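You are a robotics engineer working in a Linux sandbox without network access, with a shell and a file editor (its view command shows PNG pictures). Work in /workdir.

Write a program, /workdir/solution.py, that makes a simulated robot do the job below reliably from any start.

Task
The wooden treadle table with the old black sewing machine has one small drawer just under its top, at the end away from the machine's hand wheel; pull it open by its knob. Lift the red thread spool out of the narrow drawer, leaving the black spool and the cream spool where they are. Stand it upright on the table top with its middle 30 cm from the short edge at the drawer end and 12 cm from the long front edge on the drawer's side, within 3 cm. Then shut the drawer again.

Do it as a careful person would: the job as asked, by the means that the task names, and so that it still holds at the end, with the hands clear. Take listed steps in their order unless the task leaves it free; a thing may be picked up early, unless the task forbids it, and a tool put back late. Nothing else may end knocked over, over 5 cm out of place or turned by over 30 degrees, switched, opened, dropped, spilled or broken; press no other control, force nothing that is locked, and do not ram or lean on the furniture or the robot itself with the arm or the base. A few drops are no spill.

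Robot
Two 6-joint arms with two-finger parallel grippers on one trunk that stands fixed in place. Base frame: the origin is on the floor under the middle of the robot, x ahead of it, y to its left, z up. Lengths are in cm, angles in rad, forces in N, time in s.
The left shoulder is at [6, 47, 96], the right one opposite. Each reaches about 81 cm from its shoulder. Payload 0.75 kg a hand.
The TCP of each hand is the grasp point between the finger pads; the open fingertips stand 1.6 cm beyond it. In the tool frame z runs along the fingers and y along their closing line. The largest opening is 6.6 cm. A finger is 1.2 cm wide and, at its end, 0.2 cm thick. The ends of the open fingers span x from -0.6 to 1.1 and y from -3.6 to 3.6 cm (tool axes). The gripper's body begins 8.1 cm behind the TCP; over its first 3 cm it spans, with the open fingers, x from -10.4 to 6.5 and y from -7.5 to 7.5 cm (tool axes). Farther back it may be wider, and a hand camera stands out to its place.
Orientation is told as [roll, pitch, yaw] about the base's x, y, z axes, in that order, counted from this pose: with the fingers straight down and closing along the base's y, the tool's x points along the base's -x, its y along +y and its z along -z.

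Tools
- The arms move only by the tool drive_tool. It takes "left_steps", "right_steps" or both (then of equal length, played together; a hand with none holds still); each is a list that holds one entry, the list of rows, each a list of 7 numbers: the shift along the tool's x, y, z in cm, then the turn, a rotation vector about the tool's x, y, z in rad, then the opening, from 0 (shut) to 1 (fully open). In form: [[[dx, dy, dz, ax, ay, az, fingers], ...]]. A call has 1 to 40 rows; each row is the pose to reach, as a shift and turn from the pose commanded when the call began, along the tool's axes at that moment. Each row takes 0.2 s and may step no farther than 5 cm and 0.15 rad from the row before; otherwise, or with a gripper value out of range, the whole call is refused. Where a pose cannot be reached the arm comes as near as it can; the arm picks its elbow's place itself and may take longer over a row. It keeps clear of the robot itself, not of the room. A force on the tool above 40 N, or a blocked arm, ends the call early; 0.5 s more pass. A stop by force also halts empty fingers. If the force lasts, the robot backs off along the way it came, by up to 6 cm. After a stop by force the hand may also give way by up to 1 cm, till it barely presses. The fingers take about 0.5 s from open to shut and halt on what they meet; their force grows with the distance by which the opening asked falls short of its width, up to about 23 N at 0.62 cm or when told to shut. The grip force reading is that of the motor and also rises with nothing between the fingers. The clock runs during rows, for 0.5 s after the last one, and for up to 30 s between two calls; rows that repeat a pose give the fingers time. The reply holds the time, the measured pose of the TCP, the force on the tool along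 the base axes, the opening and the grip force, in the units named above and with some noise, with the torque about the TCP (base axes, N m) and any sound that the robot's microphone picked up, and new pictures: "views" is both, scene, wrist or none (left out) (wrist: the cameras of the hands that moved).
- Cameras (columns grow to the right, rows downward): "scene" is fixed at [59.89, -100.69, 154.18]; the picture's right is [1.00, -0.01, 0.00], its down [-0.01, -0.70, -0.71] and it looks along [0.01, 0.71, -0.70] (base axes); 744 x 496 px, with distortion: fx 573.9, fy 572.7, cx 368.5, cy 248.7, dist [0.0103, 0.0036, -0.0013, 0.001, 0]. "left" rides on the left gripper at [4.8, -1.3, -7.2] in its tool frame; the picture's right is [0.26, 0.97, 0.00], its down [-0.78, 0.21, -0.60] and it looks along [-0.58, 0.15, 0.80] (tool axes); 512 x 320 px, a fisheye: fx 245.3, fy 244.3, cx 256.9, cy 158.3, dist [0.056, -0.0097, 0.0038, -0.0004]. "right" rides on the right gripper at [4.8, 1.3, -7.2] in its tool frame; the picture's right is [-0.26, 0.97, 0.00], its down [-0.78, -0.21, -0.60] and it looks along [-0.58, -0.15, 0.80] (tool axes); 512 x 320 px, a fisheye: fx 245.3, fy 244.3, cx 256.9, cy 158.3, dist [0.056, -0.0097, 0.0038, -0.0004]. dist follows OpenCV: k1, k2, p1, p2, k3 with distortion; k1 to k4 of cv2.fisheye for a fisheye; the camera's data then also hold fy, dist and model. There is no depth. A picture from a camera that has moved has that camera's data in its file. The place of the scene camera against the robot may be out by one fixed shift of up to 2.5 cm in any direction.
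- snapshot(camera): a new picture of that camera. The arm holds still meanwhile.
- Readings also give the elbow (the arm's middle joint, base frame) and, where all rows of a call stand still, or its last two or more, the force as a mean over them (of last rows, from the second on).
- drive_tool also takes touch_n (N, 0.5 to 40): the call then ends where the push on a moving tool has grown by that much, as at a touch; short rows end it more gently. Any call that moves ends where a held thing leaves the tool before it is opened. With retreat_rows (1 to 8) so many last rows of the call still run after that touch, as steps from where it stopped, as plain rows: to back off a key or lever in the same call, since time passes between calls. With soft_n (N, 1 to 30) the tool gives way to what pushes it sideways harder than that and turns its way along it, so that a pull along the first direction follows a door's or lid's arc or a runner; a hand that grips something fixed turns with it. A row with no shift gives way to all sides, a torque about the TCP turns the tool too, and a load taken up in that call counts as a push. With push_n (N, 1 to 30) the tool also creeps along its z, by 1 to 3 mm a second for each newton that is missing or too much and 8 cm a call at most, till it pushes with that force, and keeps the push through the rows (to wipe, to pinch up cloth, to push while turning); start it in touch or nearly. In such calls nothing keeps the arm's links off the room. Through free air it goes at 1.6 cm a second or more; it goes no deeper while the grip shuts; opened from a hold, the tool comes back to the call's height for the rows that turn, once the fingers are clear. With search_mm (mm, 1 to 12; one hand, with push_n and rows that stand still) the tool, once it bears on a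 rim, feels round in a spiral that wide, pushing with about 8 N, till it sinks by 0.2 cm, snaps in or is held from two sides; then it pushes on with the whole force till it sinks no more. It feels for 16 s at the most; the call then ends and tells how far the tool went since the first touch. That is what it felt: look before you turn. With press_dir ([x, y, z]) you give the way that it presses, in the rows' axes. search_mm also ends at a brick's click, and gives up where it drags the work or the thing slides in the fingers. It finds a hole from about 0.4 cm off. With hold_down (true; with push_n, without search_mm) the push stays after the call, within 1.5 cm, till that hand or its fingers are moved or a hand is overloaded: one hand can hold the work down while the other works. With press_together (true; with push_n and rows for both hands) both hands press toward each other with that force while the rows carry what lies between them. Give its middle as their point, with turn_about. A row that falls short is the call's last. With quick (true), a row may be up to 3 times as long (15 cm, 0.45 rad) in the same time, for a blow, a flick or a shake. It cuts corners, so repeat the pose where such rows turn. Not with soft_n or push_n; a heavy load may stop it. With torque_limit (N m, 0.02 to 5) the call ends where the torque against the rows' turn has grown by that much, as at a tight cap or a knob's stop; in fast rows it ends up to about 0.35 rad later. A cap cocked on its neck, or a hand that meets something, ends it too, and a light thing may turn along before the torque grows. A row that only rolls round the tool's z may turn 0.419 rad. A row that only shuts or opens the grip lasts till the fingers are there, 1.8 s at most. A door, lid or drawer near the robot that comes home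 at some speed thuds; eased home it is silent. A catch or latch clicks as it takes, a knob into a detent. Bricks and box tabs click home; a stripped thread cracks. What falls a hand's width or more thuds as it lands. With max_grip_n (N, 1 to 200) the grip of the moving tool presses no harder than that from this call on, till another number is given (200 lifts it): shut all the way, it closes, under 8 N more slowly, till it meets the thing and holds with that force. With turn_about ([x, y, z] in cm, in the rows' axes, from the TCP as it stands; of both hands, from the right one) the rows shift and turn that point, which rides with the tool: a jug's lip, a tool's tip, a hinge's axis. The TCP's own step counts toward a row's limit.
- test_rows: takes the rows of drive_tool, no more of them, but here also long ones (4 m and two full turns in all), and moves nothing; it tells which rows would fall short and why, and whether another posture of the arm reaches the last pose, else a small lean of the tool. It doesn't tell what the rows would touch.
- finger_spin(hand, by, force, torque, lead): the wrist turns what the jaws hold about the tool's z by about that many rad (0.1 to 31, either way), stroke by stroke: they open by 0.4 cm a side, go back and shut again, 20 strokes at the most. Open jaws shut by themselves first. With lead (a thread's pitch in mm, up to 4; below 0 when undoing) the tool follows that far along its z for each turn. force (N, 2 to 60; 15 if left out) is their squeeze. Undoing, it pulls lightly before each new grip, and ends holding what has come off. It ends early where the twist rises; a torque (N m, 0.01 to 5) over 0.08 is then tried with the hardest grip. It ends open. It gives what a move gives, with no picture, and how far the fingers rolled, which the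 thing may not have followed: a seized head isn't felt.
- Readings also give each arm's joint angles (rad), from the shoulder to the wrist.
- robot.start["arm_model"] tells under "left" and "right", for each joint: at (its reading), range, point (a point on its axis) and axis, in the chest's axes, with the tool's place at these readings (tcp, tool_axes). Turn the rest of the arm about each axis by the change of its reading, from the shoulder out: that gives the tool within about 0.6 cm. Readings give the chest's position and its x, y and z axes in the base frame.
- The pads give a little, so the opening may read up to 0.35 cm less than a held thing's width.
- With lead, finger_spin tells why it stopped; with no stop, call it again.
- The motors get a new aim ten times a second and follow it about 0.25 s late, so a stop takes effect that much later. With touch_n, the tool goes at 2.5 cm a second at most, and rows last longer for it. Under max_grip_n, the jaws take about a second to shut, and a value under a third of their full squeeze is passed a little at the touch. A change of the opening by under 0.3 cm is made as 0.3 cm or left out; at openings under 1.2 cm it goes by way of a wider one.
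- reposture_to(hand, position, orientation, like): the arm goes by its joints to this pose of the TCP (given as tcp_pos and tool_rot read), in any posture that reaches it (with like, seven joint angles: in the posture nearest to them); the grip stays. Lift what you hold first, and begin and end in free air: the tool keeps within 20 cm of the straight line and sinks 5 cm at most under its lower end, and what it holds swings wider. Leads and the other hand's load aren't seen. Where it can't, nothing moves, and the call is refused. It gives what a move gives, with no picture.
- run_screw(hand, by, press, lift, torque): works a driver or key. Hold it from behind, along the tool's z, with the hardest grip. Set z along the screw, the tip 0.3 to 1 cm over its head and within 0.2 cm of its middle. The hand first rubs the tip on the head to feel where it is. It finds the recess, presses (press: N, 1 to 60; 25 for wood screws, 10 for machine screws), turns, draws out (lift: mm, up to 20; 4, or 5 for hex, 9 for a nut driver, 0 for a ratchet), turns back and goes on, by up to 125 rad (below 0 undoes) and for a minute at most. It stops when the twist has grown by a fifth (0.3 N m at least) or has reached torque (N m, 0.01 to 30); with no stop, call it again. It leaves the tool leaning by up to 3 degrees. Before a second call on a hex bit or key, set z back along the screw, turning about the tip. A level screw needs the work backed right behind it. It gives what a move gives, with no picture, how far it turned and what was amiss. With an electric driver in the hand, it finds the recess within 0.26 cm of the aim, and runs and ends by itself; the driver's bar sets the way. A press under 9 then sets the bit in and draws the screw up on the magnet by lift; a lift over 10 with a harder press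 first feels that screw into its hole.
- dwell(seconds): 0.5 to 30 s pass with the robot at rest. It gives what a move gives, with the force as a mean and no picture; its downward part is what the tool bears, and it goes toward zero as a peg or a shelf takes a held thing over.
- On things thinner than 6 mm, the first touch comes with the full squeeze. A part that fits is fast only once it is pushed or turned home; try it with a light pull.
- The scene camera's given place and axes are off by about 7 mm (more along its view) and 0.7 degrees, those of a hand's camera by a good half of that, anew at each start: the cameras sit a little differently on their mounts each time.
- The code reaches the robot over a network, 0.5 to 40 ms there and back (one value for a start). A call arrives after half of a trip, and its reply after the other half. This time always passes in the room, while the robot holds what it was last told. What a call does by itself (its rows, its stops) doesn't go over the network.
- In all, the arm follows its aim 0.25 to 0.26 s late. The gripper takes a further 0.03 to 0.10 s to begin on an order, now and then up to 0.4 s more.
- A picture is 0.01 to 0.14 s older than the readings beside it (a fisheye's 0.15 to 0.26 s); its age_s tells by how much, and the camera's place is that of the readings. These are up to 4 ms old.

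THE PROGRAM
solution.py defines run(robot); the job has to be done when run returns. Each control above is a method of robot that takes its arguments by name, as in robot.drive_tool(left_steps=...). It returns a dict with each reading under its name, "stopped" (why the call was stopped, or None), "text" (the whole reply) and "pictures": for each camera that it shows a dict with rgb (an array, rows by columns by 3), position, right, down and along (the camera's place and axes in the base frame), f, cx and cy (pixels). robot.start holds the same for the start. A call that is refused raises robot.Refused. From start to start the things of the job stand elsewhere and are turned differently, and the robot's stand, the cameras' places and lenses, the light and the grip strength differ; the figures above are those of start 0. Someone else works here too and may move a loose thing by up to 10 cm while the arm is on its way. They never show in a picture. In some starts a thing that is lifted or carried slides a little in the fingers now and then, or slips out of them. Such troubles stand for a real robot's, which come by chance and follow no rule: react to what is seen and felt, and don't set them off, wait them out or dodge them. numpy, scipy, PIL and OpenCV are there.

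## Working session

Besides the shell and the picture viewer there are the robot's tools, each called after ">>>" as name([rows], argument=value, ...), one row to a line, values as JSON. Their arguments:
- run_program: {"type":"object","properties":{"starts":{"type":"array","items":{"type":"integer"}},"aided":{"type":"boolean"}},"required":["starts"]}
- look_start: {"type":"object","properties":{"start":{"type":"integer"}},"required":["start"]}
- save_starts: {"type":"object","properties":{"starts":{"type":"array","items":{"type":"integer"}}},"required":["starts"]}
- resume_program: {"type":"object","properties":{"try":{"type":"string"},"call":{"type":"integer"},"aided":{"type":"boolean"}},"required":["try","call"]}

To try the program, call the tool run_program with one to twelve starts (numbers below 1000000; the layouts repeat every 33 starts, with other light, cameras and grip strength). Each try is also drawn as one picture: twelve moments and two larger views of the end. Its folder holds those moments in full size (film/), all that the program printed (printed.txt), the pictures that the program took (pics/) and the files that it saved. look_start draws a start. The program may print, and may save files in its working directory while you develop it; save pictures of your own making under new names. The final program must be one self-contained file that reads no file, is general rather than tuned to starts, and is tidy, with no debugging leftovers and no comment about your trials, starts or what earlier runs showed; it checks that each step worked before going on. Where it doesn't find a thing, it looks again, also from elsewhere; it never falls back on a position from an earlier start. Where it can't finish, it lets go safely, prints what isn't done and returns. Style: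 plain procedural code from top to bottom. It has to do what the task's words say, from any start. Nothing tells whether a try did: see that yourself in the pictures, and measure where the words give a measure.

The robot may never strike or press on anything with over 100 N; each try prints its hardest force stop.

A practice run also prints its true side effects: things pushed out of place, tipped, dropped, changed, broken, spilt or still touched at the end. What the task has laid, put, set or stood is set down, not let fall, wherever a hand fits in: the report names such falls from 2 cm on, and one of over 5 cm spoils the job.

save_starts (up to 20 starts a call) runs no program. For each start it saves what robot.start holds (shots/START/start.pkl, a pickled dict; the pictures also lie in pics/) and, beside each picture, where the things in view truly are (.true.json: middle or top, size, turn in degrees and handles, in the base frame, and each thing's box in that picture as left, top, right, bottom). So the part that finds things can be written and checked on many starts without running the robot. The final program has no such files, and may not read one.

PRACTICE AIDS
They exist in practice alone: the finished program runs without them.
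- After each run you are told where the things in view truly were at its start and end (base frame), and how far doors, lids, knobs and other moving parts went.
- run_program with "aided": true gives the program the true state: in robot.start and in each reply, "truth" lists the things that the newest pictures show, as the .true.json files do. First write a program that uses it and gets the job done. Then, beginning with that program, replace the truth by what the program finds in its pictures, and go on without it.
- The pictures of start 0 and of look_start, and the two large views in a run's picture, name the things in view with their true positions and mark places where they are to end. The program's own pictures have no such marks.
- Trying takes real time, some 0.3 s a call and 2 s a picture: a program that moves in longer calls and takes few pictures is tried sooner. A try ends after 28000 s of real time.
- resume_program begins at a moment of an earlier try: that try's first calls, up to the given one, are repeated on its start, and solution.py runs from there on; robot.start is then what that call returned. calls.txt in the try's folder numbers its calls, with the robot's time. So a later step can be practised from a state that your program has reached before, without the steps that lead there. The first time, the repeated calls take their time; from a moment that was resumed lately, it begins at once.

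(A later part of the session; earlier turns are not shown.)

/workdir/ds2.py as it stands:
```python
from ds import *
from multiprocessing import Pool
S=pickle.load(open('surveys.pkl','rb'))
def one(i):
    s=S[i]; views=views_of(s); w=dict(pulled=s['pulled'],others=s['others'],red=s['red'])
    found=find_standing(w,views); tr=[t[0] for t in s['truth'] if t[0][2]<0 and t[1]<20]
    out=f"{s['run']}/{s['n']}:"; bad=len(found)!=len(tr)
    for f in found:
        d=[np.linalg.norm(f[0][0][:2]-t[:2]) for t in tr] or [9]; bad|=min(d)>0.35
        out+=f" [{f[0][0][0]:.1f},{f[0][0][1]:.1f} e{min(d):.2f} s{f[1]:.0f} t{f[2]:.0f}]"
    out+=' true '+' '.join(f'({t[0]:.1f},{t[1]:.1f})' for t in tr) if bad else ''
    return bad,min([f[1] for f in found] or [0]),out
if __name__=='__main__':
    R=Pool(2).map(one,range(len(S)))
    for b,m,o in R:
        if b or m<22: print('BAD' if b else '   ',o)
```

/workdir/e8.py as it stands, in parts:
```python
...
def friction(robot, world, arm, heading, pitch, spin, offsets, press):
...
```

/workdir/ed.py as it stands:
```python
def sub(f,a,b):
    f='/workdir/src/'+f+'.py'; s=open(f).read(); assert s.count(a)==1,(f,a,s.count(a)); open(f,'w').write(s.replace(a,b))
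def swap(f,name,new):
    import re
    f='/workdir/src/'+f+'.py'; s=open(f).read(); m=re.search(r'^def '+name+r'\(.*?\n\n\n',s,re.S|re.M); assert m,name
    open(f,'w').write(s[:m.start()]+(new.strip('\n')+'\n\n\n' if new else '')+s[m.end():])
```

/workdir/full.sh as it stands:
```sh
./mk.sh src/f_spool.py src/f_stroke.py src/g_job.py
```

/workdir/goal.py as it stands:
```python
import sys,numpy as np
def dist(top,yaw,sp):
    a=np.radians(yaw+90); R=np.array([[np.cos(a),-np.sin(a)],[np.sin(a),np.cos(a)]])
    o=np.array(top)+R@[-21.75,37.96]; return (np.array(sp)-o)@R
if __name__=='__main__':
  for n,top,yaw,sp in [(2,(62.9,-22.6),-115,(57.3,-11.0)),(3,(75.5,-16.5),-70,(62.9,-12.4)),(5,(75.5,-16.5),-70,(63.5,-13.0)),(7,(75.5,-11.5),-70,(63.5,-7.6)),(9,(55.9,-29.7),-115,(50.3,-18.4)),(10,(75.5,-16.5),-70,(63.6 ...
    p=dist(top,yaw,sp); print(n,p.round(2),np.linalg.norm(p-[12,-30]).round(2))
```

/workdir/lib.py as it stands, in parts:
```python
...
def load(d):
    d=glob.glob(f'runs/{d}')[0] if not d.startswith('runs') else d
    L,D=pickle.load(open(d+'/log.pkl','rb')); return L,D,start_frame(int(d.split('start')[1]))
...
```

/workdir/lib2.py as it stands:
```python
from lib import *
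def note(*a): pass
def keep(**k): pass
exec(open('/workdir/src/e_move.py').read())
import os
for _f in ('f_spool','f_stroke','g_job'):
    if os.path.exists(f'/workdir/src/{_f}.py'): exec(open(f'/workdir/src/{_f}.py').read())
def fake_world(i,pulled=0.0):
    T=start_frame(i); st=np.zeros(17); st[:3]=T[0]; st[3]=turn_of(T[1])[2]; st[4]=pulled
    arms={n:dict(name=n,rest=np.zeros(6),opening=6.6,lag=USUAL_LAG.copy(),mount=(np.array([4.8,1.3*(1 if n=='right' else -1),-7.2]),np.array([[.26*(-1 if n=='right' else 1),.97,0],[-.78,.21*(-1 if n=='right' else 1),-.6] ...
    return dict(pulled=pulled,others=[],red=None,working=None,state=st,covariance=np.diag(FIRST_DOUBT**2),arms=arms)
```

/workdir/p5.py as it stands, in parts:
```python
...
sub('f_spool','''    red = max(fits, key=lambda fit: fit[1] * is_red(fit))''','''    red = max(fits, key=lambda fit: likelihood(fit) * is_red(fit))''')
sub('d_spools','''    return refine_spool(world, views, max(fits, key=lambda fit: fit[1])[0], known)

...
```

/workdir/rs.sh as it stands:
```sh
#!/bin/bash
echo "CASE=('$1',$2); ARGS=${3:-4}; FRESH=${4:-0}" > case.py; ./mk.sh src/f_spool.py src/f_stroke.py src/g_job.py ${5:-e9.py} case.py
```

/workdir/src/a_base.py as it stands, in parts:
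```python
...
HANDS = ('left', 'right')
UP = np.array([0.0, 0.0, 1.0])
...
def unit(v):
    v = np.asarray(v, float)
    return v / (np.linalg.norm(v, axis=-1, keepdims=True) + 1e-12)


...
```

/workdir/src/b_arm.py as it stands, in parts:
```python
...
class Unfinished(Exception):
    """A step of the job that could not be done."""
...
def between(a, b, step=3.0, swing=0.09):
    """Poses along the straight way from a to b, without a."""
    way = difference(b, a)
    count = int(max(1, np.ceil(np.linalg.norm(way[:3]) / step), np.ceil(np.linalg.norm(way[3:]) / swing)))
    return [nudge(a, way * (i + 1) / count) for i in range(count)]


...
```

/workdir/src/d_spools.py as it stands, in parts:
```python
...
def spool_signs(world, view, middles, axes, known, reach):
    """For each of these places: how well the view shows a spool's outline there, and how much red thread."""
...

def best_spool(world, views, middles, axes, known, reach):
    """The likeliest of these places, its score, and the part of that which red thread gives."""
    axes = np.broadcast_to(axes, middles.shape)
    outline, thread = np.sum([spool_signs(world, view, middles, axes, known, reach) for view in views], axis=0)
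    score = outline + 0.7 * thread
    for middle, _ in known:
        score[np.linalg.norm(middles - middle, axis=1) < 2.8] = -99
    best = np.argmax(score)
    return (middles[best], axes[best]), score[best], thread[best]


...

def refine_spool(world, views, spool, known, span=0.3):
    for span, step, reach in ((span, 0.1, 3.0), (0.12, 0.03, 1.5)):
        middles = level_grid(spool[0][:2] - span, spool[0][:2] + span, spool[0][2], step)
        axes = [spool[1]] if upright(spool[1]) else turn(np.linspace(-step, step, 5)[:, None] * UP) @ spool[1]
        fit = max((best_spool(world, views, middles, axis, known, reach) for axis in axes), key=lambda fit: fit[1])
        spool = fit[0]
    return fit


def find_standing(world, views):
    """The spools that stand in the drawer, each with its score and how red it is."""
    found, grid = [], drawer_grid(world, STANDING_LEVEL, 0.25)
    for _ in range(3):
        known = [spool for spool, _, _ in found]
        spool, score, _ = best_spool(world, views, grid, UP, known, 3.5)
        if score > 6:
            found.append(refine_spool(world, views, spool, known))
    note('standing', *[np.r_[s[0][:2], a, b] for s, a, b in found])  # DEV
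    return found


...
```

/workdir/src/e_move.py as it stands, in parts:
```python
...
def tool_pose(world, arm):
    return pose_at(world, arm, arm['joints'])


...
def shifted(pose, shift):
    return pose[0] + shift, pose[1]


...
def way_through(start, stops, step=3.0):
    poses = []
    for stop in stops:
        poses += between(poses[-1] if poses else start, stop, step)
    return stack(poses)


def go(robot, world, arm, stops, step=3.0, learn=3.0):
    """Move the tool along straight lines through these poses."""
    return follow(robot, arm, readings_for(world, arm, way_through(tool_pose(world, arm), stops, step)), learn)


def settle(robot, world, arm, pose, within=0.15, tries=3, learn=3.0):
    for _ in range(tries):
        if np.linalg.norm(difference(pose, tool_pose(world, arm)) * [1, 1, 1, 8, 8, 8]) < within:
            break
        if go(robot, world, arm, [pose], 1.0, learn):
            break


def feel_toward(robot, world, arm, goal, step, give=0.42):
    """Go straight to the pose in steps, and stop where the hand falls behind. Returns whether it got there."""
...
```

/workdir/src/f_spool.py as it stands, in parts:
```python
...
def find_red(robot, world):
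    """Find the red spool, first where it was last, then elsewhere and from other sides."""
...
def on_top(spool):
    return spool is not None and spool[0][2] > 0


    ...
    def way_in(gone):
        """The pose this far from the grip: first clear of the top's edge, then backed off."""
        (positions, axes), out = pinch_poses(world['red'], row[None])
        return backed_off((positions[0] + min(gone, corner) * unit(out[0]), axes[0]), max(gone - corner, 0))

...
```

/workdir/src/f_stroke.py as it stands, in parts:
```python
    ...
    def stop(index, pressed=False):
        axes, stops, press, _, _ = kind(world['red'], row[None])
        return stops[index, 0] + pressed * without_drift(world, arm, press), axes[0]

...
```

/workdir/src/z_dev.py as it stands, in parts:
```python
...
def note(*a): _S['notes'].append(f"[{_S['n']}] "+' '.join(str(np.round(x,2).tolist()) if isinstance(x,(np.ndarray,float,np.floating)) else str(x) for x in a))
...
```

```bash
cd /workdir && cp -r src src_bak7 && cat > p12.py <<'E'
from ed import sub
sub('d_spools','''def best_spool(world, views, middles, axes, known, reach):
    """The likeliest of these places, its score, and the part of that which red thread gives."""
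    axes = np.broadcast_to(axes, middles.shape)
    outline, thread = np.sum([spool_signs(world, view, middles, axes, known, reach) for view in views], axis=0)
    score = outline + 0.7 * thread
''','''def best_spool(world, views, middles, axes, known, reach, red=True):
    """The likeliest of these places for the red spool or for another one, its score, and its share of red thread."""
    axes = np.broadcast_to(axes, middles.shape)
    outline, thread = np.sum([spool_signs(world, view, middles, axes, known, reach) for view in views], axis=0)
    score = outline + (0.7 * thread if red else -0.7 * np.maximum(thread, 0))
''')
sub('d_spools','def refine_spool(world, views, spool, known, span=0.3):','def refine_spool(world, views, spool, known, span=0.3, red=True):')
sub('d_spools','best_spool(world, views, middles, axis, known, reach) for axis in axes)','best_spool(world, views, middles, axis, known, reach, red) for axis in axes)')
sub('d_spools','''        known = [spool for spool, _, _ in found]
        spool, score, _ = best_spool(world, views, grid, UP, known, 3.5)
        if score > 6:
            found.append(refine_spool(world, views, spool, known))
''','''        known, red = [spool for spool, _, _ in found], not any(map(is_red, found))
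        spool, score, _ = best_spool(world, views, grid, UP, known, 3.5, red)
        if score > 6:
            found.append(refine_spool(world, views, spool, known, red=red))
''')
E
PYTHONPATH=. python3 p12.py && time python3 ds2.py
```

```text
    034_start12/36: [-7.1,-14.1 e0.17 s68 t-2] [4.9,-8.4 e0.03 s59 t45] [6.0,-14.3 e0.26 s10 t-6]
    034_start12/71: [-7.0,-14.1 e0.16 s70 t-2] [4.2,-8.4 e0.10 s59 t42] [6.0,-14.4 e0.26 s11 t-6]
    034_start12/105: [-7.1,-14.1 e0.19 s68 t-2] [3.4,-8.4 e0.02 s62 t38] [6.0,-14.3 e0.28 s13 t-5]
    034_start12/138: [-7.1,-14.1 e0.18 s70 t-2] [2.4,-8.5 e0.05 s71 t41] [5.9,-14.3 e0.12 s16 t-6]
    034_start12/170: [1.2,-8.4 e0.09 s82 t51] [-7.0,-14.1 e0.16 s70 t-2] [6.0,-14.2 e0.26 s9 t-6]
    035_start3/49: [-5.4,-14.3 e0.13 s76 t-2] [-12.4,-13.5 e0.14 s54 t12] [6.9,-14.3 e0.23 s12 t-5]
    035_start7/75: [-6.1,-14.3 e0.12 s69 t0] [-12.2,-12.1 e0.06 s52 t10] [6.2,-14.3 e0.33 s9 t-6]
    035_start9/49: [-5.5,-8.9 e0.05 s94 t31] [-6.4,-14.2 e0.08 s65 t0] [5.8,-14.1 e0.17 s13 t-6]
    035_start9/77: [-5.3,-8.9 e0.17 s103 t39] [-6.3,-14.1 e0.09 s55 t-0] [5.8,-14.1 e0.13 s17 t-3]
    039_start15/54: [-5.9,-9.3 e0.07 s109 t44] [-6.9,-14.1 e0.06 s66 t-1] [5.4,-14.1 e0.20 s21 t-7]
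    039_start25/50: [-6.3,-14.3 e0.09 s70 t-1] [-13.7,-11.8 e0.02 s50 t10] [6.1,-14.3 e0.29 s10 t-6]
BAD 039_start25/79: [-13.8,-11.8 e0.04 s46 t9] [-6.2,-14.3 e0.02 s47 t-0] [6.4,-14.4 e0.55 s8 t-5] true (-13.7,-11.8) (-6.2,-14.2) (5.8,-14.3)
BAD 041_start33/68: [1.2,-9.1 e0.21 s71 t45] [-6.1,-14.4 e0.14 s59 t-1] [6.6,-14.5 e0.90 s7 t-6] true (1.0,-9.0) (-6.2,-14.3) (5.8,-14.3)
    041_start33/105: [-5.8,-8.6 e0.09 s88 t42] [-6.2,-14.4 e0.13 s65 t-1] [6.1,-14.3 e0.30 s8 t-5]
BAD 041_start33/122: [-5.9,-8.6 e0.16 s79 t32] [-6.1,-14.4 e0.15 s60 t-1] [6.6,-14.5 e0.86 s8 t-5] true (-5.8,-8.7) (-6.2,-14.3) (5.8,-14.3)
BAD 041_start33/141: [-5.8,-8.6 e0.06 s90 t37] [-6.0,-14.3 e0.11 s61 t-1] [6.9,-14.2 e1.11 s3 t-5] true (-5.8,-8.7) (-6.1,-14.3) (5.8,-14.3)
BAD 041_start33/159: [-5.8,-8.6 e0.04 s84 t36] [-6.3,-14.3 e0.12 s54 t-1] [6.5,-14.4 e0.70 s5 t-5] true (-5.8,-8.7) (-6.1,-14.3) (5.8,-14.3)
BAD 041_start33/176: [-5.8,-8.6 e0.13 s85 t38] [-6.0,-14.4 e0.14 s56 t-1] [6.6,-14.2 e0.61 s5 t-6] true (-5.7,-8.6) (-6.0,-14.3) (6.0,-14.2)
BAD 041_start33/206: [-6.0,-14.4 e0.07 s62 t-0] [-11.3,-9.3 e0.06 s55 t16] [6.6,-14.5 e0.65 s7 t-5] true (-11.3,-9.3) (-6.0,-14.3) (6.0,-14.2)
    041_start33/222: [-6.0,-14.4 e0.08 s58 t-1] [-11.3,-9.3 e0.10 s54 t15] [6.3,-14.3 e0.29 s7 t-5]
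    041_start37/86: [-7.7,-13.9 e0.12 s56 t-0] [5.2,-8.3 e0.16 s44 t44] [5.8,-14.1 e0.29 s10 t-7]
    041_start45/107: [-7.0,-14.1 e0.15 s72 t-1] [4.9,-8.4 e0.03 s57 t44] [6.0,-14.3 e0.18 s19 t-6]
    041_start45/144: [-7.0,-14.1 e0.15 s71 t-1] [3.9,-8.5 e0.07 s62 t45] [6.0,-14.4 e0.19 s19 t-6]
    041_start45/179: [-7.3,-14.1 e0.15 s72 t-1] [2.5,-8.4 e0.11 s81 t43] [6.0,-14.3 e0.17 s17 t-6]
    041_start45/212: [1.5,-8.4 e0.04 s80 t48] [-7.2,-14.1 e0.06 s69 t-1] [6.0,-14.3 e0.27 s13 t-7]
BAD 041_start45/243: [-2.2,-10.0 e0.04 s136 t50] [-7.2,-14.1 e0.05 s71 t-1] [6.6,-14.3 e0.80 s16 t-6] true (-2.1,-10.0) (-7.2,-14.0) (5.8,-14.3)
    041_start47/52: [0.8,-10.8 e0.01 s115 t53] [-5.9,-14.2 e0.02 s66 t-2] [6.4,-14.4 e0.33 s7 t-6]
BAD 041_start47/82: [-7.1,-9.6 e0.03 s78 t23] [-5.8,-14.2 e0.06 s67 t-2] [6.5,-14.2 e0.43 s7 t-5] true (-7.0,-9.6) (-5.9,-14.2) (6.1,-14.3)
    041_start47/124: [-5.9,-14.2 e0.02 s65 t-2] [6.3,-14.3 e0.27 s8 t-5]
real	1m54.223s
user	3m21.843s
sys	0m7.009s
```

```bash
cd /workdir && grep -n "standing\|coax choice\|TRUE\|red again\|stranger\|mark\|feel" runs/041_start49/notes.txt | cut -c1-220; grep -n "coax plan" runs/041_start49/notes.txt | tail -8 | cut -c1-220; cat s7.py
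```

```text
47:[50] standing [-1.2, -8.45, 74.35, -3.9] [-13.12, -8.45, 46.75, -1.05] [4.95, -8.81, 35.85, 28.84]
49:[50] mark
58:[50] coax choice right -0.1 0.74 [11.84, 63.65, -110.0, 1.28, 1.34, 0.98, 0.53, 18.99, 5.44]
62:[55]   feel [-0.67, -12.01, 0.52] [0.05, -0.08, 0.14] [-9.4, -11.9, 8.2] 
63:[56]   feel [-0.17, -11.87, 0.33] [0.07, 0.01, -0.06] [-9.5, -12.6, 8.1] 
64:[57]   feel [0.34, -11.73, 0.14] [0.03, -0.01, 0.05] [-9.9, -13.0, 7.7] 
65:[58]   feel [0.85, -11.59, -0.05] [-0.05, -0.03, -0.17] [-7.8, -12.1, 9.0] 
66:[59]   feel [1.36, -11.45, -0.24] [0.05, 0.27, 0.16] [-9.8, -12.6, 8.7] 
67:[60]   feel [1.87, -11.31, -0.43] [-0.09, 0.02, -0.08] [-10.3, -13.0, 9.5] 
68:[61]   feel [2.38, -11.17, -0.62] [0.01, 0.01, 0.01] [-10.9, -12.9, 8.6] 
69:[62]   feel [2.89, -11.03, -0.81] [-0.06, -0.07, -0.01] [-11.9, -13.2, 9.1] 
70:[63]   feel [3.4, -10.89, -1.0] [0.01, -0.08, 0.08] [-12.3, -14.0, 9.2] 
71:[64]   feel [3.9, -10.75, -1.19] [-0.01, 0.22, 0.33] [-10.4, -12.3, 12.3] 
72:[65]   feel [4.41, -10.61, -1.38] [0.01, 0.24, 0.54] [-12.7, -13.9, 11.6] 
73:[66]   feel [4.92, -10.47, -1.57] [-0.43, 0.24, 0.51] [-2.0, 2.0, 4.8] stopped in row 4 (right hand): the force
74:[68] TRUE out [-1.04, -8.49, -6.8, 0.0, -90.0] tip [-0.85, -12.33, 3.87] low [-1.99, -13.78, 0.8]
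87:[76] standing [-1.18, -8.45, 68.46, -6.15] [-13.12, -8.48, 45.59, -1.05] [4.91, -8.77, 39.73, 28.47]
89:[76] mark
98:[76] coax choice right -0.05 0.39 [10.89, 54.9, 96.11, 1.1, 0.46, 0.6, 0.69, 23.5, -5.74]
102:[82]   feel [0.44, -12.58, 0.86] [-0.04, 0.06, 0.01] [-9.7, -11.0, 7.3] 
103:[83]   feel [0.96, -12.54, 0.64] [-0.02, -0.03, -0.14] [-9.4, -11.2, 8.5] 
104:[84]   feel [1.49, -12.49, 0.42] [-0.1, 0.08, -0.04] [-10.4, -11.0, 8.2] 
105:[85]   feel [2.01, -12.45, 0.19] [0.07, -0.02, -0.04] [-11.1, -11.8, 7.9] 
106:[86]   feel [2.53, -12.41, -0.03] [0.02, 0.02, 0.06] [-8.9, -8.6, 8.7] 
107:[87]   feel [3.06, -12.36, -0.26] [-0.09, 0.11, 0.06] [-11.0, -12.2, 9.1] 
108:[88]   feel [3.58, -12.32, -0.48] [-0.0, 0.22, 0.01] [-11.5, -12.3, 8.6] 
109:[89]   feel [4.11, -12.28, -0.7] [-0.11, 0.02, -0.13] [-11.8, -11.1, 9.4] 
110:[90]   feel [4.63, -12.23, -0.93] [-0.01, 0.06, -0.21] [-9.8, -12.2, 10.8] 
111:[91]   feel [5.15, -12.19, -1.15] [0.01, 0.2, -0.06] [-6.3, -4.8, 8.2] 
112:[92]   feel [5.68, -12.15, -1.37] [-0.17, 0.03, -0.03] [-11.7, -11.4, 10.0] 
113:[93]   feel [6.2, -12.1, -1.6] [-0.0, 0.23, 0.07] [-8.0, -7.7, 10.0] 
114:[94] TRUE beside [-1.04, -8.49, -6.8, 0.0, -90.0] tip [7.44, -11.32, -2.42] low [5.34, -11.32, -5.32]
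116:[96] TRUE pressed [-1.04, -8.49, -6.8, 0.0, -90.0] tip [7.56, -10.67, -2.4] low [5.48, -10.67, -5.32]
118:[98] TRUE dragged [-1.04, -8.49, -6.8, 0.0, -90.0] tip [7.11, -10.61, -2.51] low [5.05, -10.64, -5.44]
120:[100] TRUE dragged [-1.23, -8.42, -6.8, 0.0, -90.0] tip [6.55, -10.52, -2.46] low [4.5, -10.54, -5.39]
121:[103] TRUE out [-1.23, -8.42, -6.8, 0.0, -90.0] tip [-0.27, -11.87, 2.89] low [-2.35, -11.87, -0.03]
134:[112] standing [-1.33, -8.45, 67.76, -6.15] [-13.16, -8.48, 46.07, -0.99] [4.69, -8.4, 40.69, 28.52]
136:[112] mark
145:[112] coax choice right 0.01 0.65 [10.19, 54.78, 97.19, 1.07, 0.49, 0.64, 0.8, 28.51, -8.1]
149:[118]   feel [0.57, -11.95, 1.47] [-0.03, -0.02, -0.28] [-9.7, -12.5, 7.8] 
150:[119]   feel [1.07, -11.95, 1.19] [0.05, -0.14, 0.07] [-9.4, -11.3, 9.9] 
151:[120]   feel [1.56, -11.95, 0.92] [0.02, 0.01, 0.04] [-10.4, -12.3, 9.1] 
152:[121]   feel [2.06, -11.94, 0.64] [-0.0, 0.02, 0.14] [-10.7, -12.4, 7.9] 
153:[122]   feel [2.55, -11.94, 0.36] [0.0, 0.11, -0.03] [-11.6, -12.2, 8.2] 
154:[123]   feel [3.05, -11.94, 0.08] [-0.03, -0.16, -0.12] [-11.5, -11.8, 8.6] 
155:[124]   feel [3.54, -11.93, -0.19] [-0.04, -0.07, -0.04] [-10.3, -12.4, 9.4] 
156:[125]   feel [4.04, -11.93, -0.47] [-0.01, -0.07, -0.06] [-11.0, -12.3, 9.1] 
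157:[126]   feel [4.53, -11.92, -0.75] [0.07, 0.03, -0.02] [-9.9, -12.5, 10.9] 
158:[127]   feel [5.03, -11.92, -1.02] [-0.02, 0.16, -0.01] [-11.8, -12.2, 9.5] 
159:[128]   feel [5.53, -11.92, -1.3] [0.02, 0.02, 0.01] [-11.0, -12.3, 10.2] 
160:[129]   feel [6.02, -11.91, -1.58] [0.07, -0.01, 0.13] [-12.3, -12.5, 11.8] 
161:[130] TRUE beside [-1.23, -8.42, -6.8, 0.0, -90.0] tip [7.35, -11.39, -2.33] low [5.27, -11.32, -5.24]
163:[132] TRUE pressed [-1.23, -8.42, -6.8, 0.0, -90.0] tip [7.26, -10.76, -2.38] low [5.15, -10.67, -5.28]
165:[134] TRUE dragged [-1.23, -8.42, -6.8, 0.0, -90.0] tip [6.92, -10.76, -2.31] low [4.83, -10.66, -5.22]
167:[136] TRUE dragged [-1.23, -8.42, -6.8, 0.0, -90.0] tip [6.29, -10.77, -2.37] low [4.21, -10.69, -5.28]
168:[139] TRUE out [-1.23, -8.42, -6.8, 0.0, -90.0] tip [-0.15, -11.72, 3.61] low [-2.23, -11.64, 0.7]
181:[148] standing [-1.32, -8.39, 64.42, -5.55] [-13.15, -8.45, 46.21, -0.74] [4.11, -8.42, 30.9, 21.82]
183:[148] mark
192:[148] coax choice right 0.12 0.3 [8.62, 54.88, 98.15, 0.97, 0.52, 0.6, 0.73, 18.19, 8.64]
184:[148] coax plan left 8 -1.65 room -0.21 ease 0.29 worth -0.52 end [2.45, 2.44] [-0.86, 62.0, -90.0, 0.3, 0.05, 15.23, 18.72, 1.73]
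185:[148] coax plan left 8 -2.0 room -0.37 ease 0.4 worth -0.45 end [2.35, 2.32] [-4.86, 62.0, 90.0, 0.71, 0.05, 10.82, 25.21, 1.86]
186:[148] coax plan left 9 -1.59 room 0.03 ease 0.41 worth -1.18 end [3.5, 2.97] [-4.3, 51.54, -95.51, 0.87, 0.2, 0.6, 0.72, 9.24, -12.97]
187:[148] coax plan left 9 -0.77 room 0.06 ease 0.4 worth -0.41 end [3.5, 2.97] [-6.93, 51.96, 86.46, 0.9, 0.35, 0.6, 0.78, 18.65, 4.11]
188:[148] coax plan right 8 -2.14 room -0.54 ease 1.05 worth -0.47 end [1.09, 0.4] [19.35, 62.0, -90.0, 0.48, 0.05, 14.17, 21.18, 3.95]
189:[148] coax plan right 8 -1.5 room -0.2 ease 0.3 worth -0.69 end [1.98, 1.81] [0.75, 62.0, 90.0, 0.3, 0.05, 3.0, 28.0, 2.42]
190:[148] coax plan right 9 -0.43 room 0.09 ease 1.4 worth -0.24 end [3.49, 2.97] [10.74, 54.68, -81.55, 0.99, 0.49, 0.6, 0.73, 28.73, 4.81]
191:[148] coax plan right 9 -0.33 room 0.12 ease 1.56 worth -0.2 end [3.5, 2.97] [8.62, 54.88, 98.15, 0.97, 0.52, 0.6, 0.73, 18.19, 8.64]
from lib2 import *
import lib2
def pr(*a):
    if a[0]=='coax plan' and a[3]<TH: return
    print(*[np.round(x,2).tolist() if isinstance(x,(np.ndarray,float)) else x for x in a][1:],flush=True)
TH=float(os.environ.get('TH',-1.5)); lib2.note=pr
for arg in sys.argv[1:]:
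    run,n=arg.split('/'); w={'caution':0.0,**pickle.loads(pickle.load(open('runs/'+run+'/marks.pkl','rb'))[int(n)])}
    print('==',arg,np.round(w['red'][0][:2]-[0,DRAWER_V],1),[np.round(o[0][:2]-[0,DRAWER_V],1) for o in w['others']])
    for a in w['arms'].values(): plan_stroke(w,a)
```

```bash
cd /workdir && sed -n '/^\[105\] standing/,/^\[141\] standing/p' runs/041_start33/notes.txt | grep -v "vantage\|path" | cut -c1-230; python3 lagv.py 041_start33 105 116
```

```text
[105] standing [-5.8, -8.58, 88.06, 41.84] [-6.16, -14.37, 64.18, -0.99] [6.09, -14.27, 4.0, -5.26]
[105] red in drawer [-5.8, -8.58, -6.8, 0.0, 0.0, 1.0, 88.06, 41.84] [-5.8, -8.58, -6.8, 0.0, 0.0, 1.0, 88.06, 41.84]
[105] mark
[105] pinch plan left 0.53 0.58 2.55 1.17 [-89.98, 5.77, 0.0, 1.58, 4.89, 0.99, 0.22, 0.15, 5.15]
[105] pinch plan right 0.94 0.76 1.01 0.79 [87.14, 28.87, 0.0, 0.98, 5.1, 0.98, -0.19, 0.0, 6.0]
[107] look right x [0.31, -0.32, 0.25, -0.18, -0.29, -0.29, -0.01] share 0.81 sd [0.14, 0.1, 0.09] pulled 22.52 chi 3.87
[107] red again [-6.0, -8.51, -6.8, -0.2, 0.07, 26.44, 0.75]
[111] look right x [-0.05, 0.03, -0.1, -0.0, 0.15, 0.01, -0.0] share 0.4000000059604645 sd [0.22, 0.16, 0.09] pulled 22.52 chi 0.21
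[111] red again [-6.43, -8.47, -6.8, -0.43, 0.04, 33.35, 1.0]
[112]   feel [-6.37, -8.44, -2.43] [0.31, 0.05, 0.57] [-4.5, -7.1, 9.1] 
[112] pinched 5.08
[116] look right x [0.08, 0.23, 0.46, 0.15, -0.03, 0.51, -0.01] share 0.83 sd [0.09, 0.09, 0.05] pulled 22.51 chi 4.56
[118] look right x [0.12, 0.22, 0.23, 0.05, -0.1, 0.31, 0.02] share 0.79 sd [0.11, 0.09, 0.09] pulled 22.53 chi 2.35
[120] look right x [-0.18, -0.08, -0.44, -0.39, 0.4, 0.16, -0.0] share 0.8 sd [0.22, 0.1, 0.08] pulled 22.52 chi 3.37
[122] look right x [-0.07, -0.34, -0.1, -0.01, 0.41, -0.25, 0.0] share 0.82 sd [0.14, 0.08, 0.06] pulled 22.52 chi 2.45
[122] standing [-5.94, -8.61, 78.94, 31.98] [-6.12, -14.36, 59.54, -1.13] [6.63, -14.46, 4.15, -4.96]
[122] red in drawer [-5.94, -8.61, -6.8, 0.0, 0.0, 1.0, 78.94, 31.98] [-5.94, -8.61, -6.8, 0.0, 0.0, 1.0, 78.94, 31.98]
[122] mark
[122] pinch plan left 0.53 0.74 2.69 1.35 [-89.95, 6.09, 0.0, 1.56, 4.88, 0.47, -0.1, 0.0, 1.42]
[122] pinch plan right 0.97 0.83 1.07 0.72 [87.56, 28.55, 0.0, 0.99, 5.21, 0.96, -0.18, 0.05, 5.63]
[124] look right x [0.43, -0.26, 0.22, -0.19, -0.02, -0.21, -0.01] share 0.83 sd [0.12, 0.1, 0.1] pulled 22.52 chi 4.48
[124] red again [-5.97, -8.58, -6.8, -0.03, 0.03, 23.02, 0.65]
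[130] look right x [0.03, 0.04, -0.02, 0.03, 0.05, -0.12, 0.0] share 0.41999998688697815 sd [0.17, 0.13, 0.07] pulled 22.52 chi 0.11
[130] red again [-6.27, -8.45, -6.8, -0.3, 0.13, 34.87, 1.0]
[131]   feel [-6.59, -8.66, -2.44] [0.32, -0.05, 0.51] [-11.3, -14.4, 11.3] 
[131] pinched 5.2
[135] look right x [-0.02, 0.36, 0.42, 0.17, -0.08, 0.54, -0.01] share 0.84 sd [0.09, 0.09, 0.04] pulled 22.51 chi 4.97
[137] look right x [0.11, 0.32, 0.15, 0.14, 0.04, 0.31, 0.01] share 0.8 sd [0.1, 0.09, 0.09] pulled 22.52 chi 2.9
[139] look right x [-0.17, -0.04, -0.38, -0.3, 0.25, 0.19, -0.0] share 0.77 sd [0.22, 0.1, 0.08] pulled 22.52 chi 2.42
[141] look right x [-0.08, -0.37, -0.12, -0.31, 0.35, -0.11, 0.0] share 0.75 sd [0.17, 0.08, 0.06] pulled 22.52 chi 2.85
[141] standing [-5.84, -8.64, 89.85, 37.22] [-6.03, -14.33, 60.46, -1.2] [6.87, -14.23, -0.42, -4.6]
106 r 8 [0.83 0.9  1.13] dq [ -80  -28 -153   50  420 -456] lead [ -3 -11 -25   5   9  -1]  18
108 r 3 [0.83 0.9  1.13] dq [ 0  0  0  0  0 -2] lead [ -3 -11 -25   5   9   1]  1
109 r 9 [0.85 1.03 1.09] dq [ 19 138 -40  46 -99 -50] lead [  1  -6 -12   9  -6  -8]  21
110 r 2 [0.85 1.03 1.09] dq [ 0  0  0  7 -5 -7] lead [  1 -47 -12   3  -1  -2]  16
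112 r 3 [0.85 1.03 1.09] dq [  0   0   0   0 -13  -7] lead [  0   4 -13   8  -2  -2]  12
113 r 3 [0.85 1.03 1.09] dq [0 0 0 2 0 0] lead [  0   4 -13   6  -2  -2]  13
114 r 11 [0.83 0.86 1.18] dq [ -14 -171   90  -58   95   54] lead [ -3 -44 -13   3  12   5]  24
115 r 24 [0.72 0.82 1.31] dq [-110  -43  131  155   54 2299] lead [ -3 -44  -6   3   6   5]  22
```

```bash
cd /workdir && cat > p12.py <<'E'
from ed import sub
sub('e_move','''def feel_toward(robot, world, arm, goal, step, give=0.42):
    """Go straight to the pose in steps, and stop where the hand falls behind. Returns whether it got there."""
    way = unit(goal[0] - tool_pose(world, arm)[0])
    for pose in between(tool_pose(world, arm), goal, step):
        stopped = go(robot, world, arm, [pose], 0.35, 0.3)
        miss = pose[0] - tool_pose(world, arm)[0]
        note('  feel', pose[0], -miss, arm['force'], (stopped or '')[:40])  # DEV
        if stopped or miss @ way > give or np.linalg.norm(miss) > 2 * give:
            return False
    return True
''','''def feel_toward(robot, world, arm, stops, step, give=0.42):
    """Go through these poses in steps, and stop where the hand falls behind. Returns whether it got there.

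    The first step is through free air, so a hand that falls behind there is only held by its joints' friction.
    """
    start = tool_pose(world, arm)
    positions, axes = way_through(start, stops, step)
    for index, way in enumerate(unit(np.diff(positions, axis=0, prepend=start[0][None]))):
        pose = positions[index], axes[index]
        stopped = go(robot, world, arm, [pose], 0.35, 0.3 if index else 3.0)
        if index == 0 and not stopped:
            settle(robot, world, arm, pose, give, 2)
        miss = pose[0] - tool_pose(world, arm)[0]
        note('  feel', pose[0], -miss, arm['force'], (stopped or '')[:40])  # DEV
        if stopped or miss @ way > give or np.linalg.norm(miss) > 2 * give:
            return False
    return True
''')
sub('f_spool','''        if all(feel_toward(robot, world, arm, way_in(gone), 0.6) for gone in ([corner, 0] if near > corner + 0.3 else [0])):
''','''        if feel_toward(robot, world, arm, [way_in(corner)] * int(near > corner + 0.3) + [way_in(0)], 0.6):
''')
sub('f_spool','feel_toward(robot, world, arm, shifted(resting, -0.45 * UP), 0.3, 0.42)','feel_toward(robot, world, arm, [shifted(resting, -0.45 * UP)], 0.3)')
sub('f_stroke','feel_toward(robot, world, arm, stop(2), 0.6, 0.45)','feel_toward(robot, world, arm, [stop(2)], 0.6, 0.45)')
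sub('e_move',"'held': None, 'rest': np.zeros(6)}","'held': None, 'rest': np.zeros(6), 'misses': 0}")
sub('f_spool','''def find_red(robot, world):
    """Find the red spool, first where it was last, then elsewhere and from other sides."""
    surveys = [survey_top, survey_drawer] if on_top(world['red']) else [survey_drawer, survey_top]
    for aside in (1, -1):
''','''def find_red(robot, world, side):
    """Find the red spool, first where it was last, then elsewhere and from other sides."""
    surveys = [survey_top, survey_drawer] if on_top(world['red']) else [survey_drawer, survey_top]
    for aside in (side, -side):
''')
sub('g_job','''    plans = {name: plan(world, arm) for name, arm in world['arms'].items()}
    name = max(plans, key=lambda name: plans[name][0] + 0.1 * (name == world['working']))
''','''    arms = world['arms']
    plans = {name: plan(world, arms[name]) for name in HANDS}
    name = max(HANDS, key=lambda name: plans[name][0] + 0.1 * (name == world['working']) - 0.25 * arms[name]['misses'])
''')
sub('g_job','''    wanted_room = 0.3
    for _ in range(20):
        find_red(robot, world)
''','''    wanted_room, dead_ends = 0.3, 0
    for _ in range(30):
        find_red(robot, world, (-1)**dead_ends)
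''')
sub('g_job','''            if gain > 0.3 and leeway > (-0.05 if room > 0 else -0.2):
''','''            if (gain > 0.3 and leeway > -0.05) or (room < 0 and gain > 0.1 and leeway > -0.2):
''')
sub('g_job','''        if room < -0.2:
            raise Unfinished('there is no room to take the red spool')
''','''        if room < -0.2:
            dead_ends, world['caution'] = dead_ends + 1, 0.0
            if dead_ends > 3:
                raise Unfinished('there is no room to take the red spool')
            continue
''')
sub('g_job','''            wanted_room += 0.15
''','''            wanted_room, arm['misses'] = wanted_room + 0.15, arm['misses'] + 1
''')
sub('z_dev',"    return {'caution': 0.0, **_pk.loads(_pk.load(open('/workdir/runs/' + run + '/marks.pkl', 'rb'))[n])}","""    w = {'caution': 0.0, **_pk.loads(_pk.load(open('/workdir/runs/' + run + '/marks.pkl', 'rb'))[n])}
    for a in w['arms'].values(): a.setdefault('misses', 0)
    return w""")
E
PYTHONPATH=. python3 p12.py; cat e10.py; cat e9.py | head -30; ./rs.sh 041_start49 148 4 0 e10.py
```

```text
def run(robot):
    world = dev_resume(*CASE)
    try: bring_spool(robot, world)
    except Unfinished as e: print(e)
def run(robot):
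    world = dev_resume(*CASE)
    if FRESH: find_red(robot, world)
    for _ in range(ARGS):
        name, leeway, gain, kind, row = best_plan(world, plan_stroke); note('coax choice', name, leeway, gain, row)
        stroke(robot, world, use_arm(robot, world, name), kind, row)
        find_red(robot, world); dev_mark(world)
        if world['red'][0][0] < 0 or not upright(world['red'][1]): break
```

```bash
cd /workdir && sed -i 's/find_red(robot, world)/find_red(robot, world, 1)/' e9.py && ./rs.sh 041_start49 148 4 0 e10.py && python3 -c "import solution"
```

```text
(no output)
```

>>> resume_program(try="041_start49", call=148, aided=true)

```text
start 49: the program ran to its end; ended at 867 s after 235 calls; force stops 2, the hardest at 40 N; side effects: none; picture: runs/042_start49/film.png
truly, at the start (base frame, cm): treadle table drawer middle [59.1, 5.9, 68.4], slid to 0.0 (shut 0.0, open 22.5); treadle table top top [75.5, -16.5, 76.0], turned -70.0 degrees
truly, at the end (base frame, cm): treadle table drawer middle [38.0, -1.8, 68.4], slid to 22.5 (shut 0.0, open 22.5); thread spool middle [63.7, -12.2, 78.5], turned 180.0 degrees; treadle table top top [75.5, -16.5, 76.0], turned -70.0 degrees; thread spool middle [43.3, 3.0, 69.2], turned -103.0 degrees; thread spool middle [32.7, -0.7, 69.2], turned -90.0 degrees
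truly, parts that move: treadle table drawer slides from 0 (shut) to 225 (open) mm: 0 at the start, 0 to 225 on the way, 225 at the end; old sewing machine hand wheel turns from 0 (shut) to 360 (open) degrees: -0 at the start, -0 to -0 on the way, -0 at the end
```

```bash
cd /workdir && ls runs | tail -3 && grep "standing\|coax choice\|stranger\|pinched\|pinch plan\|red on top" runs/042_start49/notes.txt | cut -c1-200; cat runs/042_start49/printed.txt | tail -5; python3 -c "
from goal import *
print(dist([75.5,-16.5,76.0],-70.0,[63.7,-12.2,78.5]))"
```

```text
041_start61
041_start63
042_start49
[8] standing [-1.32, -8.45, 69.92, -5.55] [-13.12, -8.42, 47.71, -1.05] [4.14, -8.42, 26.08, 21.86]
[8] coax choice right 0.05 0.32 [12.22, 59.13, 79.32, 1.25, 0.6, 0.6, 0.59, 24.01, -4.65]
[43] standing [-1.42, -8.48, 73.39, -6.45] [-13.11, -8.45, 46.22, -1.03] [3.54, -8.39, 24.29, 17.63]
[43] coax choice right -0.02 8.2 [4.29, 62.0, -90.0, 0.3, 0.05, 13.97, 28.0, 6.67]
[77] standing [-1.88, -8.58, 75.78, -5.85] [-13.13, -8.45, 44.09, -0.75] [2.64, -9.17, 38.15, 19.75]
[77] coax choice right 0.0 7.77 [13.11, 62.0, -90.0, 0.59, 0.05, 19.56, 27.24, 8.0]
[110] standing [-2.74, -13.61, 119.36, 40.32] [-1.93, -8.61, 77.71, -4.95] [-13.12, -8.43, 44.04, -0.75]
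[110] pinch plan left 0.12 0.13 2.13 2.4 [-40.97, 30.64, 0.0, 1.6, 3.7, 0.4, -0.01, 2.56, 5.14]
[110] pinch plan right 0.3 0.08 1.01 1.81 [-36.25, 30.58, 0.0, 1.54, 3.7, 0.4, -0.06, 0.0, 2.23]
[110] coax choice right 0.79 3.61 [-8.14, 50.56, -90.0, 1.2, 0.6, 43.36, 0.07, 4.8]
[137] standing [-7.3, -13.2, 80.55, 26.78] [-1.91, -8.58, 74.12, -5.25] [-13.1, -8.45, 45.55, -0.75]
[137] pinch plan left 0.86 1.0 1.09 1.06 [-91.5, 13.68, 0.0, 0.53, 5.51, 0.97, 0.06, 0.03, 3.81]
[137] pinch plan right 0.86 1.0 1.86 -0.48 [89.93, 6.96, 0.0, 0.33, 5.45, 0.97, 0.12, 0.0, 4.64]
[137] pinch plan right 0.79 1.02 1.02 -0.5 [-83.13, 7.33, 0.0, 1.07, 5.41, 0.97, 0.09, 0.0, 5.98]
[137] pinch plan right 0.73 1.01 2.21 -0.45 [-90.04, -6.36, 0.0, 1.33, 5.57, 0.99, -0.02, 0.03, 1.61]
[137] pinch plan right 0.72 0.45 1.1 2.38 [-45.0, 36.78, 0.0, 0.72, 4.37, 0.41, -0.14, 0.0, 4.14]
[163] pinched 3.04
[181] red on top [4.87, -9.56, 2.5, 0.0, 0.0, 1.0, 46.62, 25.18]
[181] pinch plan left 0.92 1.05 2.5 1.46 [-89.2, 38.97, 0.0, -0.19, 5.34, 1.09, 0.03, 0.0, 2.24]
[181] pinch plan left 0.92 1.0 4.04 1.84 [-27.63, 53.77, 0.0, 0.24, 5.55, 1.04, 0.22, 0.0, 6.0]
[181] pinch plan right 2.12 1.17 2.39 1.71 [45.0, 42.8, 0.0, 0.12, 5.6, 1.04, -0.05, 0.0, 1.36]
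[181] pinch plan right 2.12 1.19 1.88 1.57 [61.56, 56.7, 0.0, 0.27, 5.49, 1.35, 0.02, 0.0, 2.87]
[196] red on top [8.41, -15.56, 2.5, 0.0, 0.0, 1.0, 68.36, 30.26]
[196] pinch plan left 0.92 1.02 1.2 1.4 [-53.05, 45.95, 0.0, 0.12, 5.27, 1.25, 0.06, 0.0, 2.56]
[196] pinch plan left 0.92 1.11 2.32 1.72 [-39.23, 49.37, 0.0, 0.14, 5.59, 1.05, 0.12, 0.0, 5.69]
[196] pinch plan right 2.12 1.13 1.38 1.52 [18.91, 43.57, 0.0, 0.29, 5.6, 1.02, 0.08, 0.0, 3.48]
[196] pinch plan right 2.12 1.0 2.24 1.44 [45.07, 48.02, 0.0, -0.08, 5.54, 1.35, 0.22, 0.0, 3.81]
[216] pinched 2.96
[235] red on top [12.44, -30.14, 2.5, 0.0, 0.0, 1.0, 79.12, 30.14]Traceback (most recent call last):
  File "<string>", line 3, in <module>
    print(dist([75.5,-16.5,76.0],-70.0,[63.7,-12.2,78.5]))
          ~~~~^^^^^^^^^^^^^^^^^^^^^^^^^^^^^^^^^^^^^^^^^^^
  File "/workdir/goal.py", line 4, in dist
    o=np.array(top)+R@[-21.75,37.96]; return (np.array(sp)-o)@R
      ~~~~~~~~~~~~~^~~~~~~~~~~~~~~~~
ValueError: operands could not be broadcast together with shapes (3,) (2,) 
```

```bash
cd /workdir && cat goal.py; ./full.sh; python3 -c "import solution"
```

```text
import sys,numpy as np
def dist(top,yaw,sp):
    a=np.radians(yaw+90); R=np.array([[np.cos(a),-np.sin(a)],[np.sin(a),np.cos(a)]])
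    o=np.array(top)+R@[-21.75,37.96]; return (np.array(sp)-o)@R
if __name__=='__main__':
  for n,top,yaw,sp in [(2,(62.9,-22.6),-115,(57.3,-11.0)),(3,(75.5,-16.5),-70,(62.9,-12.4)),(5,(75.5,-16.5),-70,(63.5,-13.0)),(7,(75.5,-11.5),-70,(63.5,-7.6)),(9,(55.9,-29.7),-115,(50.3,-18.4)),(10,(75.5,-16.5),-70,(63.6,-13.0)),(11,(55.9,-36.8),-115,(50.6,-25.5)),(13,(75.5,-16.5),-70,(62.7,-12.3))]:
    p=dist(top,yaw,sp); print(n,p.round(2),np.linalg.norm(p-[12,-30]).round(2))
```

>>> run_program(starts=[33,37,55,66,70,82,52,74], aided=true)

```text
start 33: the program ran to its end; ended at 529 s after 260 calls; force stops 0; side effects: none; picture: runs/043_start33/film.png
truly, at the start (base frame, cm): treadle table drawer middle [59.1, 5.8, 68.4], slid to 0.0 (shut 0.0, open 22.5); treadle table top top [75.5, -16.5, 76.0], turned -70.0 degrees
truly, at the end (base frame, cm): treadle table drawer middle [59.1, 5.8, 68.4], slid to -0.0 (shut 0.0, open 22.5); thread spool middle [63.2, -12.1, 78.5], turned -137.0 degrees; treadle table top top [75.5, -16.5, 76.0], turned -70.0 degrees
truly, parts that move: treadle table drawer slides from 0 (shut) to 225 (open) mm: 0 at the start, 0 to 225 on the way, -0 at the end; old sewing machine hand wheel turns from 0 (shut) to 360 (open) degrees: -0 at the start, -0 to -0 on the way, -0 at the end
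Done: the red spool stands at its place and the drawer is shut.

start 37: the program ran to its end; ended at 832 s after 375 calls; force stops 0; side effects: none; picture: runs/043_start37/film.png
truly, at the start (base frame, cm): treadle table drawer middle [60.1, -2.3, 68.4], slid to 0.0 (shut 0.0, open 22.5); treadle table top top [55.9, -29.7, 76.0], turned -115.0 degrees; old sewing machine hand wheel middle [56.9, -54.6, 89.2], turned to -0.0 degrees (shut 0.0, open 360.0)
truly, at the end (base frame, cm): treadle table drawer middle [60.1, -2.3, 68.4], slid to -0.0 (shut 0.0, open 22.5); thread spool middle [50.6, -17.9, 78.5], turned -172.0 degrees; treadle table top top [55.9, -29.7, 76.0], turned -115.0 degrees; old sewing machine hand wheel middle [56.9, -54.6, 89.2], turned to -0.0 degrees (shut 0.0, open 360.0)
truly, parts that move: treadle table drawer slides from 0 (shut) to 225 (open) mm: 0 at the start, 0 to 225 on the way, -0 at the end; old sewing machine hand wheel turns from 0 (shut) to 360 (open) degrees: -0 at the start, -0 to -0 on the way, -0 at the end
Done: the red spool stands at its place and the drawer is shut.

start 55: the program ran to its end; ended at 263 s after 94 calls; force stops 0; side effects: old spool was dragged, not carried; picture: runs/043_start55/film.png
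truly, at the start (base frame, cm): treadle table drawer middle [59.1, 5.9, 68.4], slid to 0.0 (shut 0.0, open 22.5); treadle table top top [75.5, -16.5, 76.0], turned -70.0 degrees
truly, at the end (base frame, cm): treadle table drawer middle [38.0, -1.8, 68.4], slid to 22.5 (shut 0.0, open 22.5); treadle table top top [75.5, -16.5, 76.0], turned -70.0 degrees
truly, parts that move: treadle table drawer slides from 0 (shut) to 225 (open) mm: 0 at the start, 0 to 225 on the way, 225 at the end
Stopped because there is no room to take the red spool. Not done: stand the red spool at its place; shut the drawer.

start 66: the program ran to its end; ended at 307 s after 155 calls; force stops 0; side effects: none; picture: runs/043_start66/film.png
truly, at the start (base frame, cm): treadle table drawer middle [59.1, 5.9, 68.4], slid to 0.0 (shut 0.0, open 22.5); treadle table top top [75.5, -16.5, 76.0], turned -70.0 degrees
truly, at the end (base frame, cm): treadle table drawer middle [59.1, 5.9, 68.4], slid to 0.0 (shut 0.0, open 22.5); thread spool middle [63.4, -12.8, 78.5], turned 132.0 degrees; treadle table top top [75.5, -16.5, 76.0], turned -70.0 degrees
truly, parts that move: treadle table drawer slides from 0 (shut) to 225 (open) mm: 0 at the start, 0 to 225 on the way, 0 at the end; old sewing machine hand wheel turns from 0 (shut) to 360 (open) degrees: -0 at the start, -0 to -0 on the way, -0 at the end
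Done: the red spool stands at its place and the drawer is shut.

start 70: the program ran to its end; ended at 727 s after 348 calls; force stops 0; side effects: none; picture: runs/043_start70/film.png
truly, at the start (base frame, cm): treadle table drawer middle [60.1, -2.3, 68.4], slid to 0.0 (shut 0.0, open 22.5); treadle table top top [55.9, -29.7, 76.0], turned -115.0 degrees; old sewing machine hand wheel middle [56.9, -54.6, 89.2], turned to -0.0 degrees (shut 0.0, open 360.0)
truly, at the end (base frame, cm): treadle table drawer middle [60.1, -2.3, 68.4], slid to -0.0 (shut 0.0, open 22.5); thread spool middle [50.7, -17.7, 78.5], turned -133.0 degrees; treadle table top top [55.9, -29.7, 76.0], turned -115.0 degrees; old sewing machine hand wheel middle [56.9, -54.6, 89.2], turned to -0.0 degrees (shut 0.0, open 360.0)
truly, parts that move: treadle table drawer slides from 0 (shut) to 225 (open) mm: 0 at the start, 0 to 225 on the way, -0 at the end; old sewing machine hand wheel turns from 0 (shut) to 360 (open) degrees: -0 at the start, -0 to -0 on the way, -0 at the end
Done: the red spool stands at its place and the drawer is shut.

start 82: the program ran to its end; ended at 816 s after 366 calls; force stops 1, the hardest at 40 N; side effects: none; picture: runs/043_start82/film.png
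truly, at the start (base frame, cm): treadle table drawer middle [59.1, 5.9, 68.4], slid to 0.0 (shut 0.0, open 22.5); treadle table top top [75.5, -16.5, 76.0], turned -70.0 degrees
truly, at the end (base frame, cm): treadle table drawer middle [58.9, 5.8, 68.4], slid to 0.3 (shut 0.0, open 22.5); thread spool middle [63.3, -12.1, 78.5], turned -121.0 degrees; treadle table top top [75.5, -16.5, 76.0], turned -70.0 degrees
truly, parts that move: treadle table drawer slides from 0 (shut) to 225 (open) mm: 0 at the start, 0 to 225 on the way, 3 at the end; old sewing machine hand wheel turns from 0 (shut) to 360 (open) degrees: -0 at the start, -0 to -0 on the way, -0 at the end
Done: the red spool stands at its place and the drawer is shut.

start 52: the program ran to its end; ended at 312 s after 149 calls; force stops 0; side effects: none; picture: runs/043_start52/film.png
truly, at the start (base frame, cm): treadle table drawer middle [59.1, 5.9, 68.4], slid to 0.0 (shut 0.0, open 22.5); treadle table top top [75.5, -16.5, 76.0], turned -70.0 degrees
truly, at the end (base frame, cm): treadle table drawer middle [59.0, 5.8, 68.4], slid to 0.11 (shut 0.0, open 22.5); thread spool middle [63.9, -12.3, 78.5], turned 43.0 degrees; treadle table top top [75.5, -16.5, 76.0], turned -70.0 degrees
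truly, parts that move: treadle table drawer slides from 0 (shut) to 225 (open) mm: 0 at the start, 0 to 225 on the way, 1.1 at the end; old sewing machine hand wheel turns from 0 (shut) to 360 (open) degrees: -0 at the start, -0 to -0 on the way, -0 at the end
Done: the red spool stands at its place and the drawer is shut.

start 74: the program ran to its end; ended at 587 s after 265 calls; force stops 1, the hardest at 40 N; side effects: none; picture: runs/043_start74/film.png
truly, at the start (base frame, cm): treadle table drawer middle [60.1, -2.3, 68.4], slid to 0.0 (shut 0.0, open 22.5); treadle table top top [55.9, -29.7, 76.0], turned -115.0 degrees; old sewing machine hand wheel middle [56.9, -54.6, 89.2], turned to -0.0 degrees (shut 0.0, open 360.0)
truly, at the end (base frame, cm): treadle table drawer middle [60.1, -2.3, 68.4], slid to 0.0 (shut 0.0, open 22.5); thread spool middle [50.6, -18.1, 78.5], turned -68.0 degrees; treadle table top top [55.9, -29.7, 76.0], turned -115.0 degrees; old sewing machine hand wheel middle [56.9, -54.6, 89.2], turned to -0.0 degrees (shut 0.0, open 360.0)
truly, parts that move: treadle table drawer slides from 0 (shut) to 225 (open) mm: 0 at the start, 0 to 221.5 on the way, 0 at the end; old sewing machine hand wheel turns from 0 (shut) to 360 (open) degrees: -0 at the start, -0 to -0 on the way, -0 at the end
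Done: the red spool stands at its place and the drawer is shut.
```

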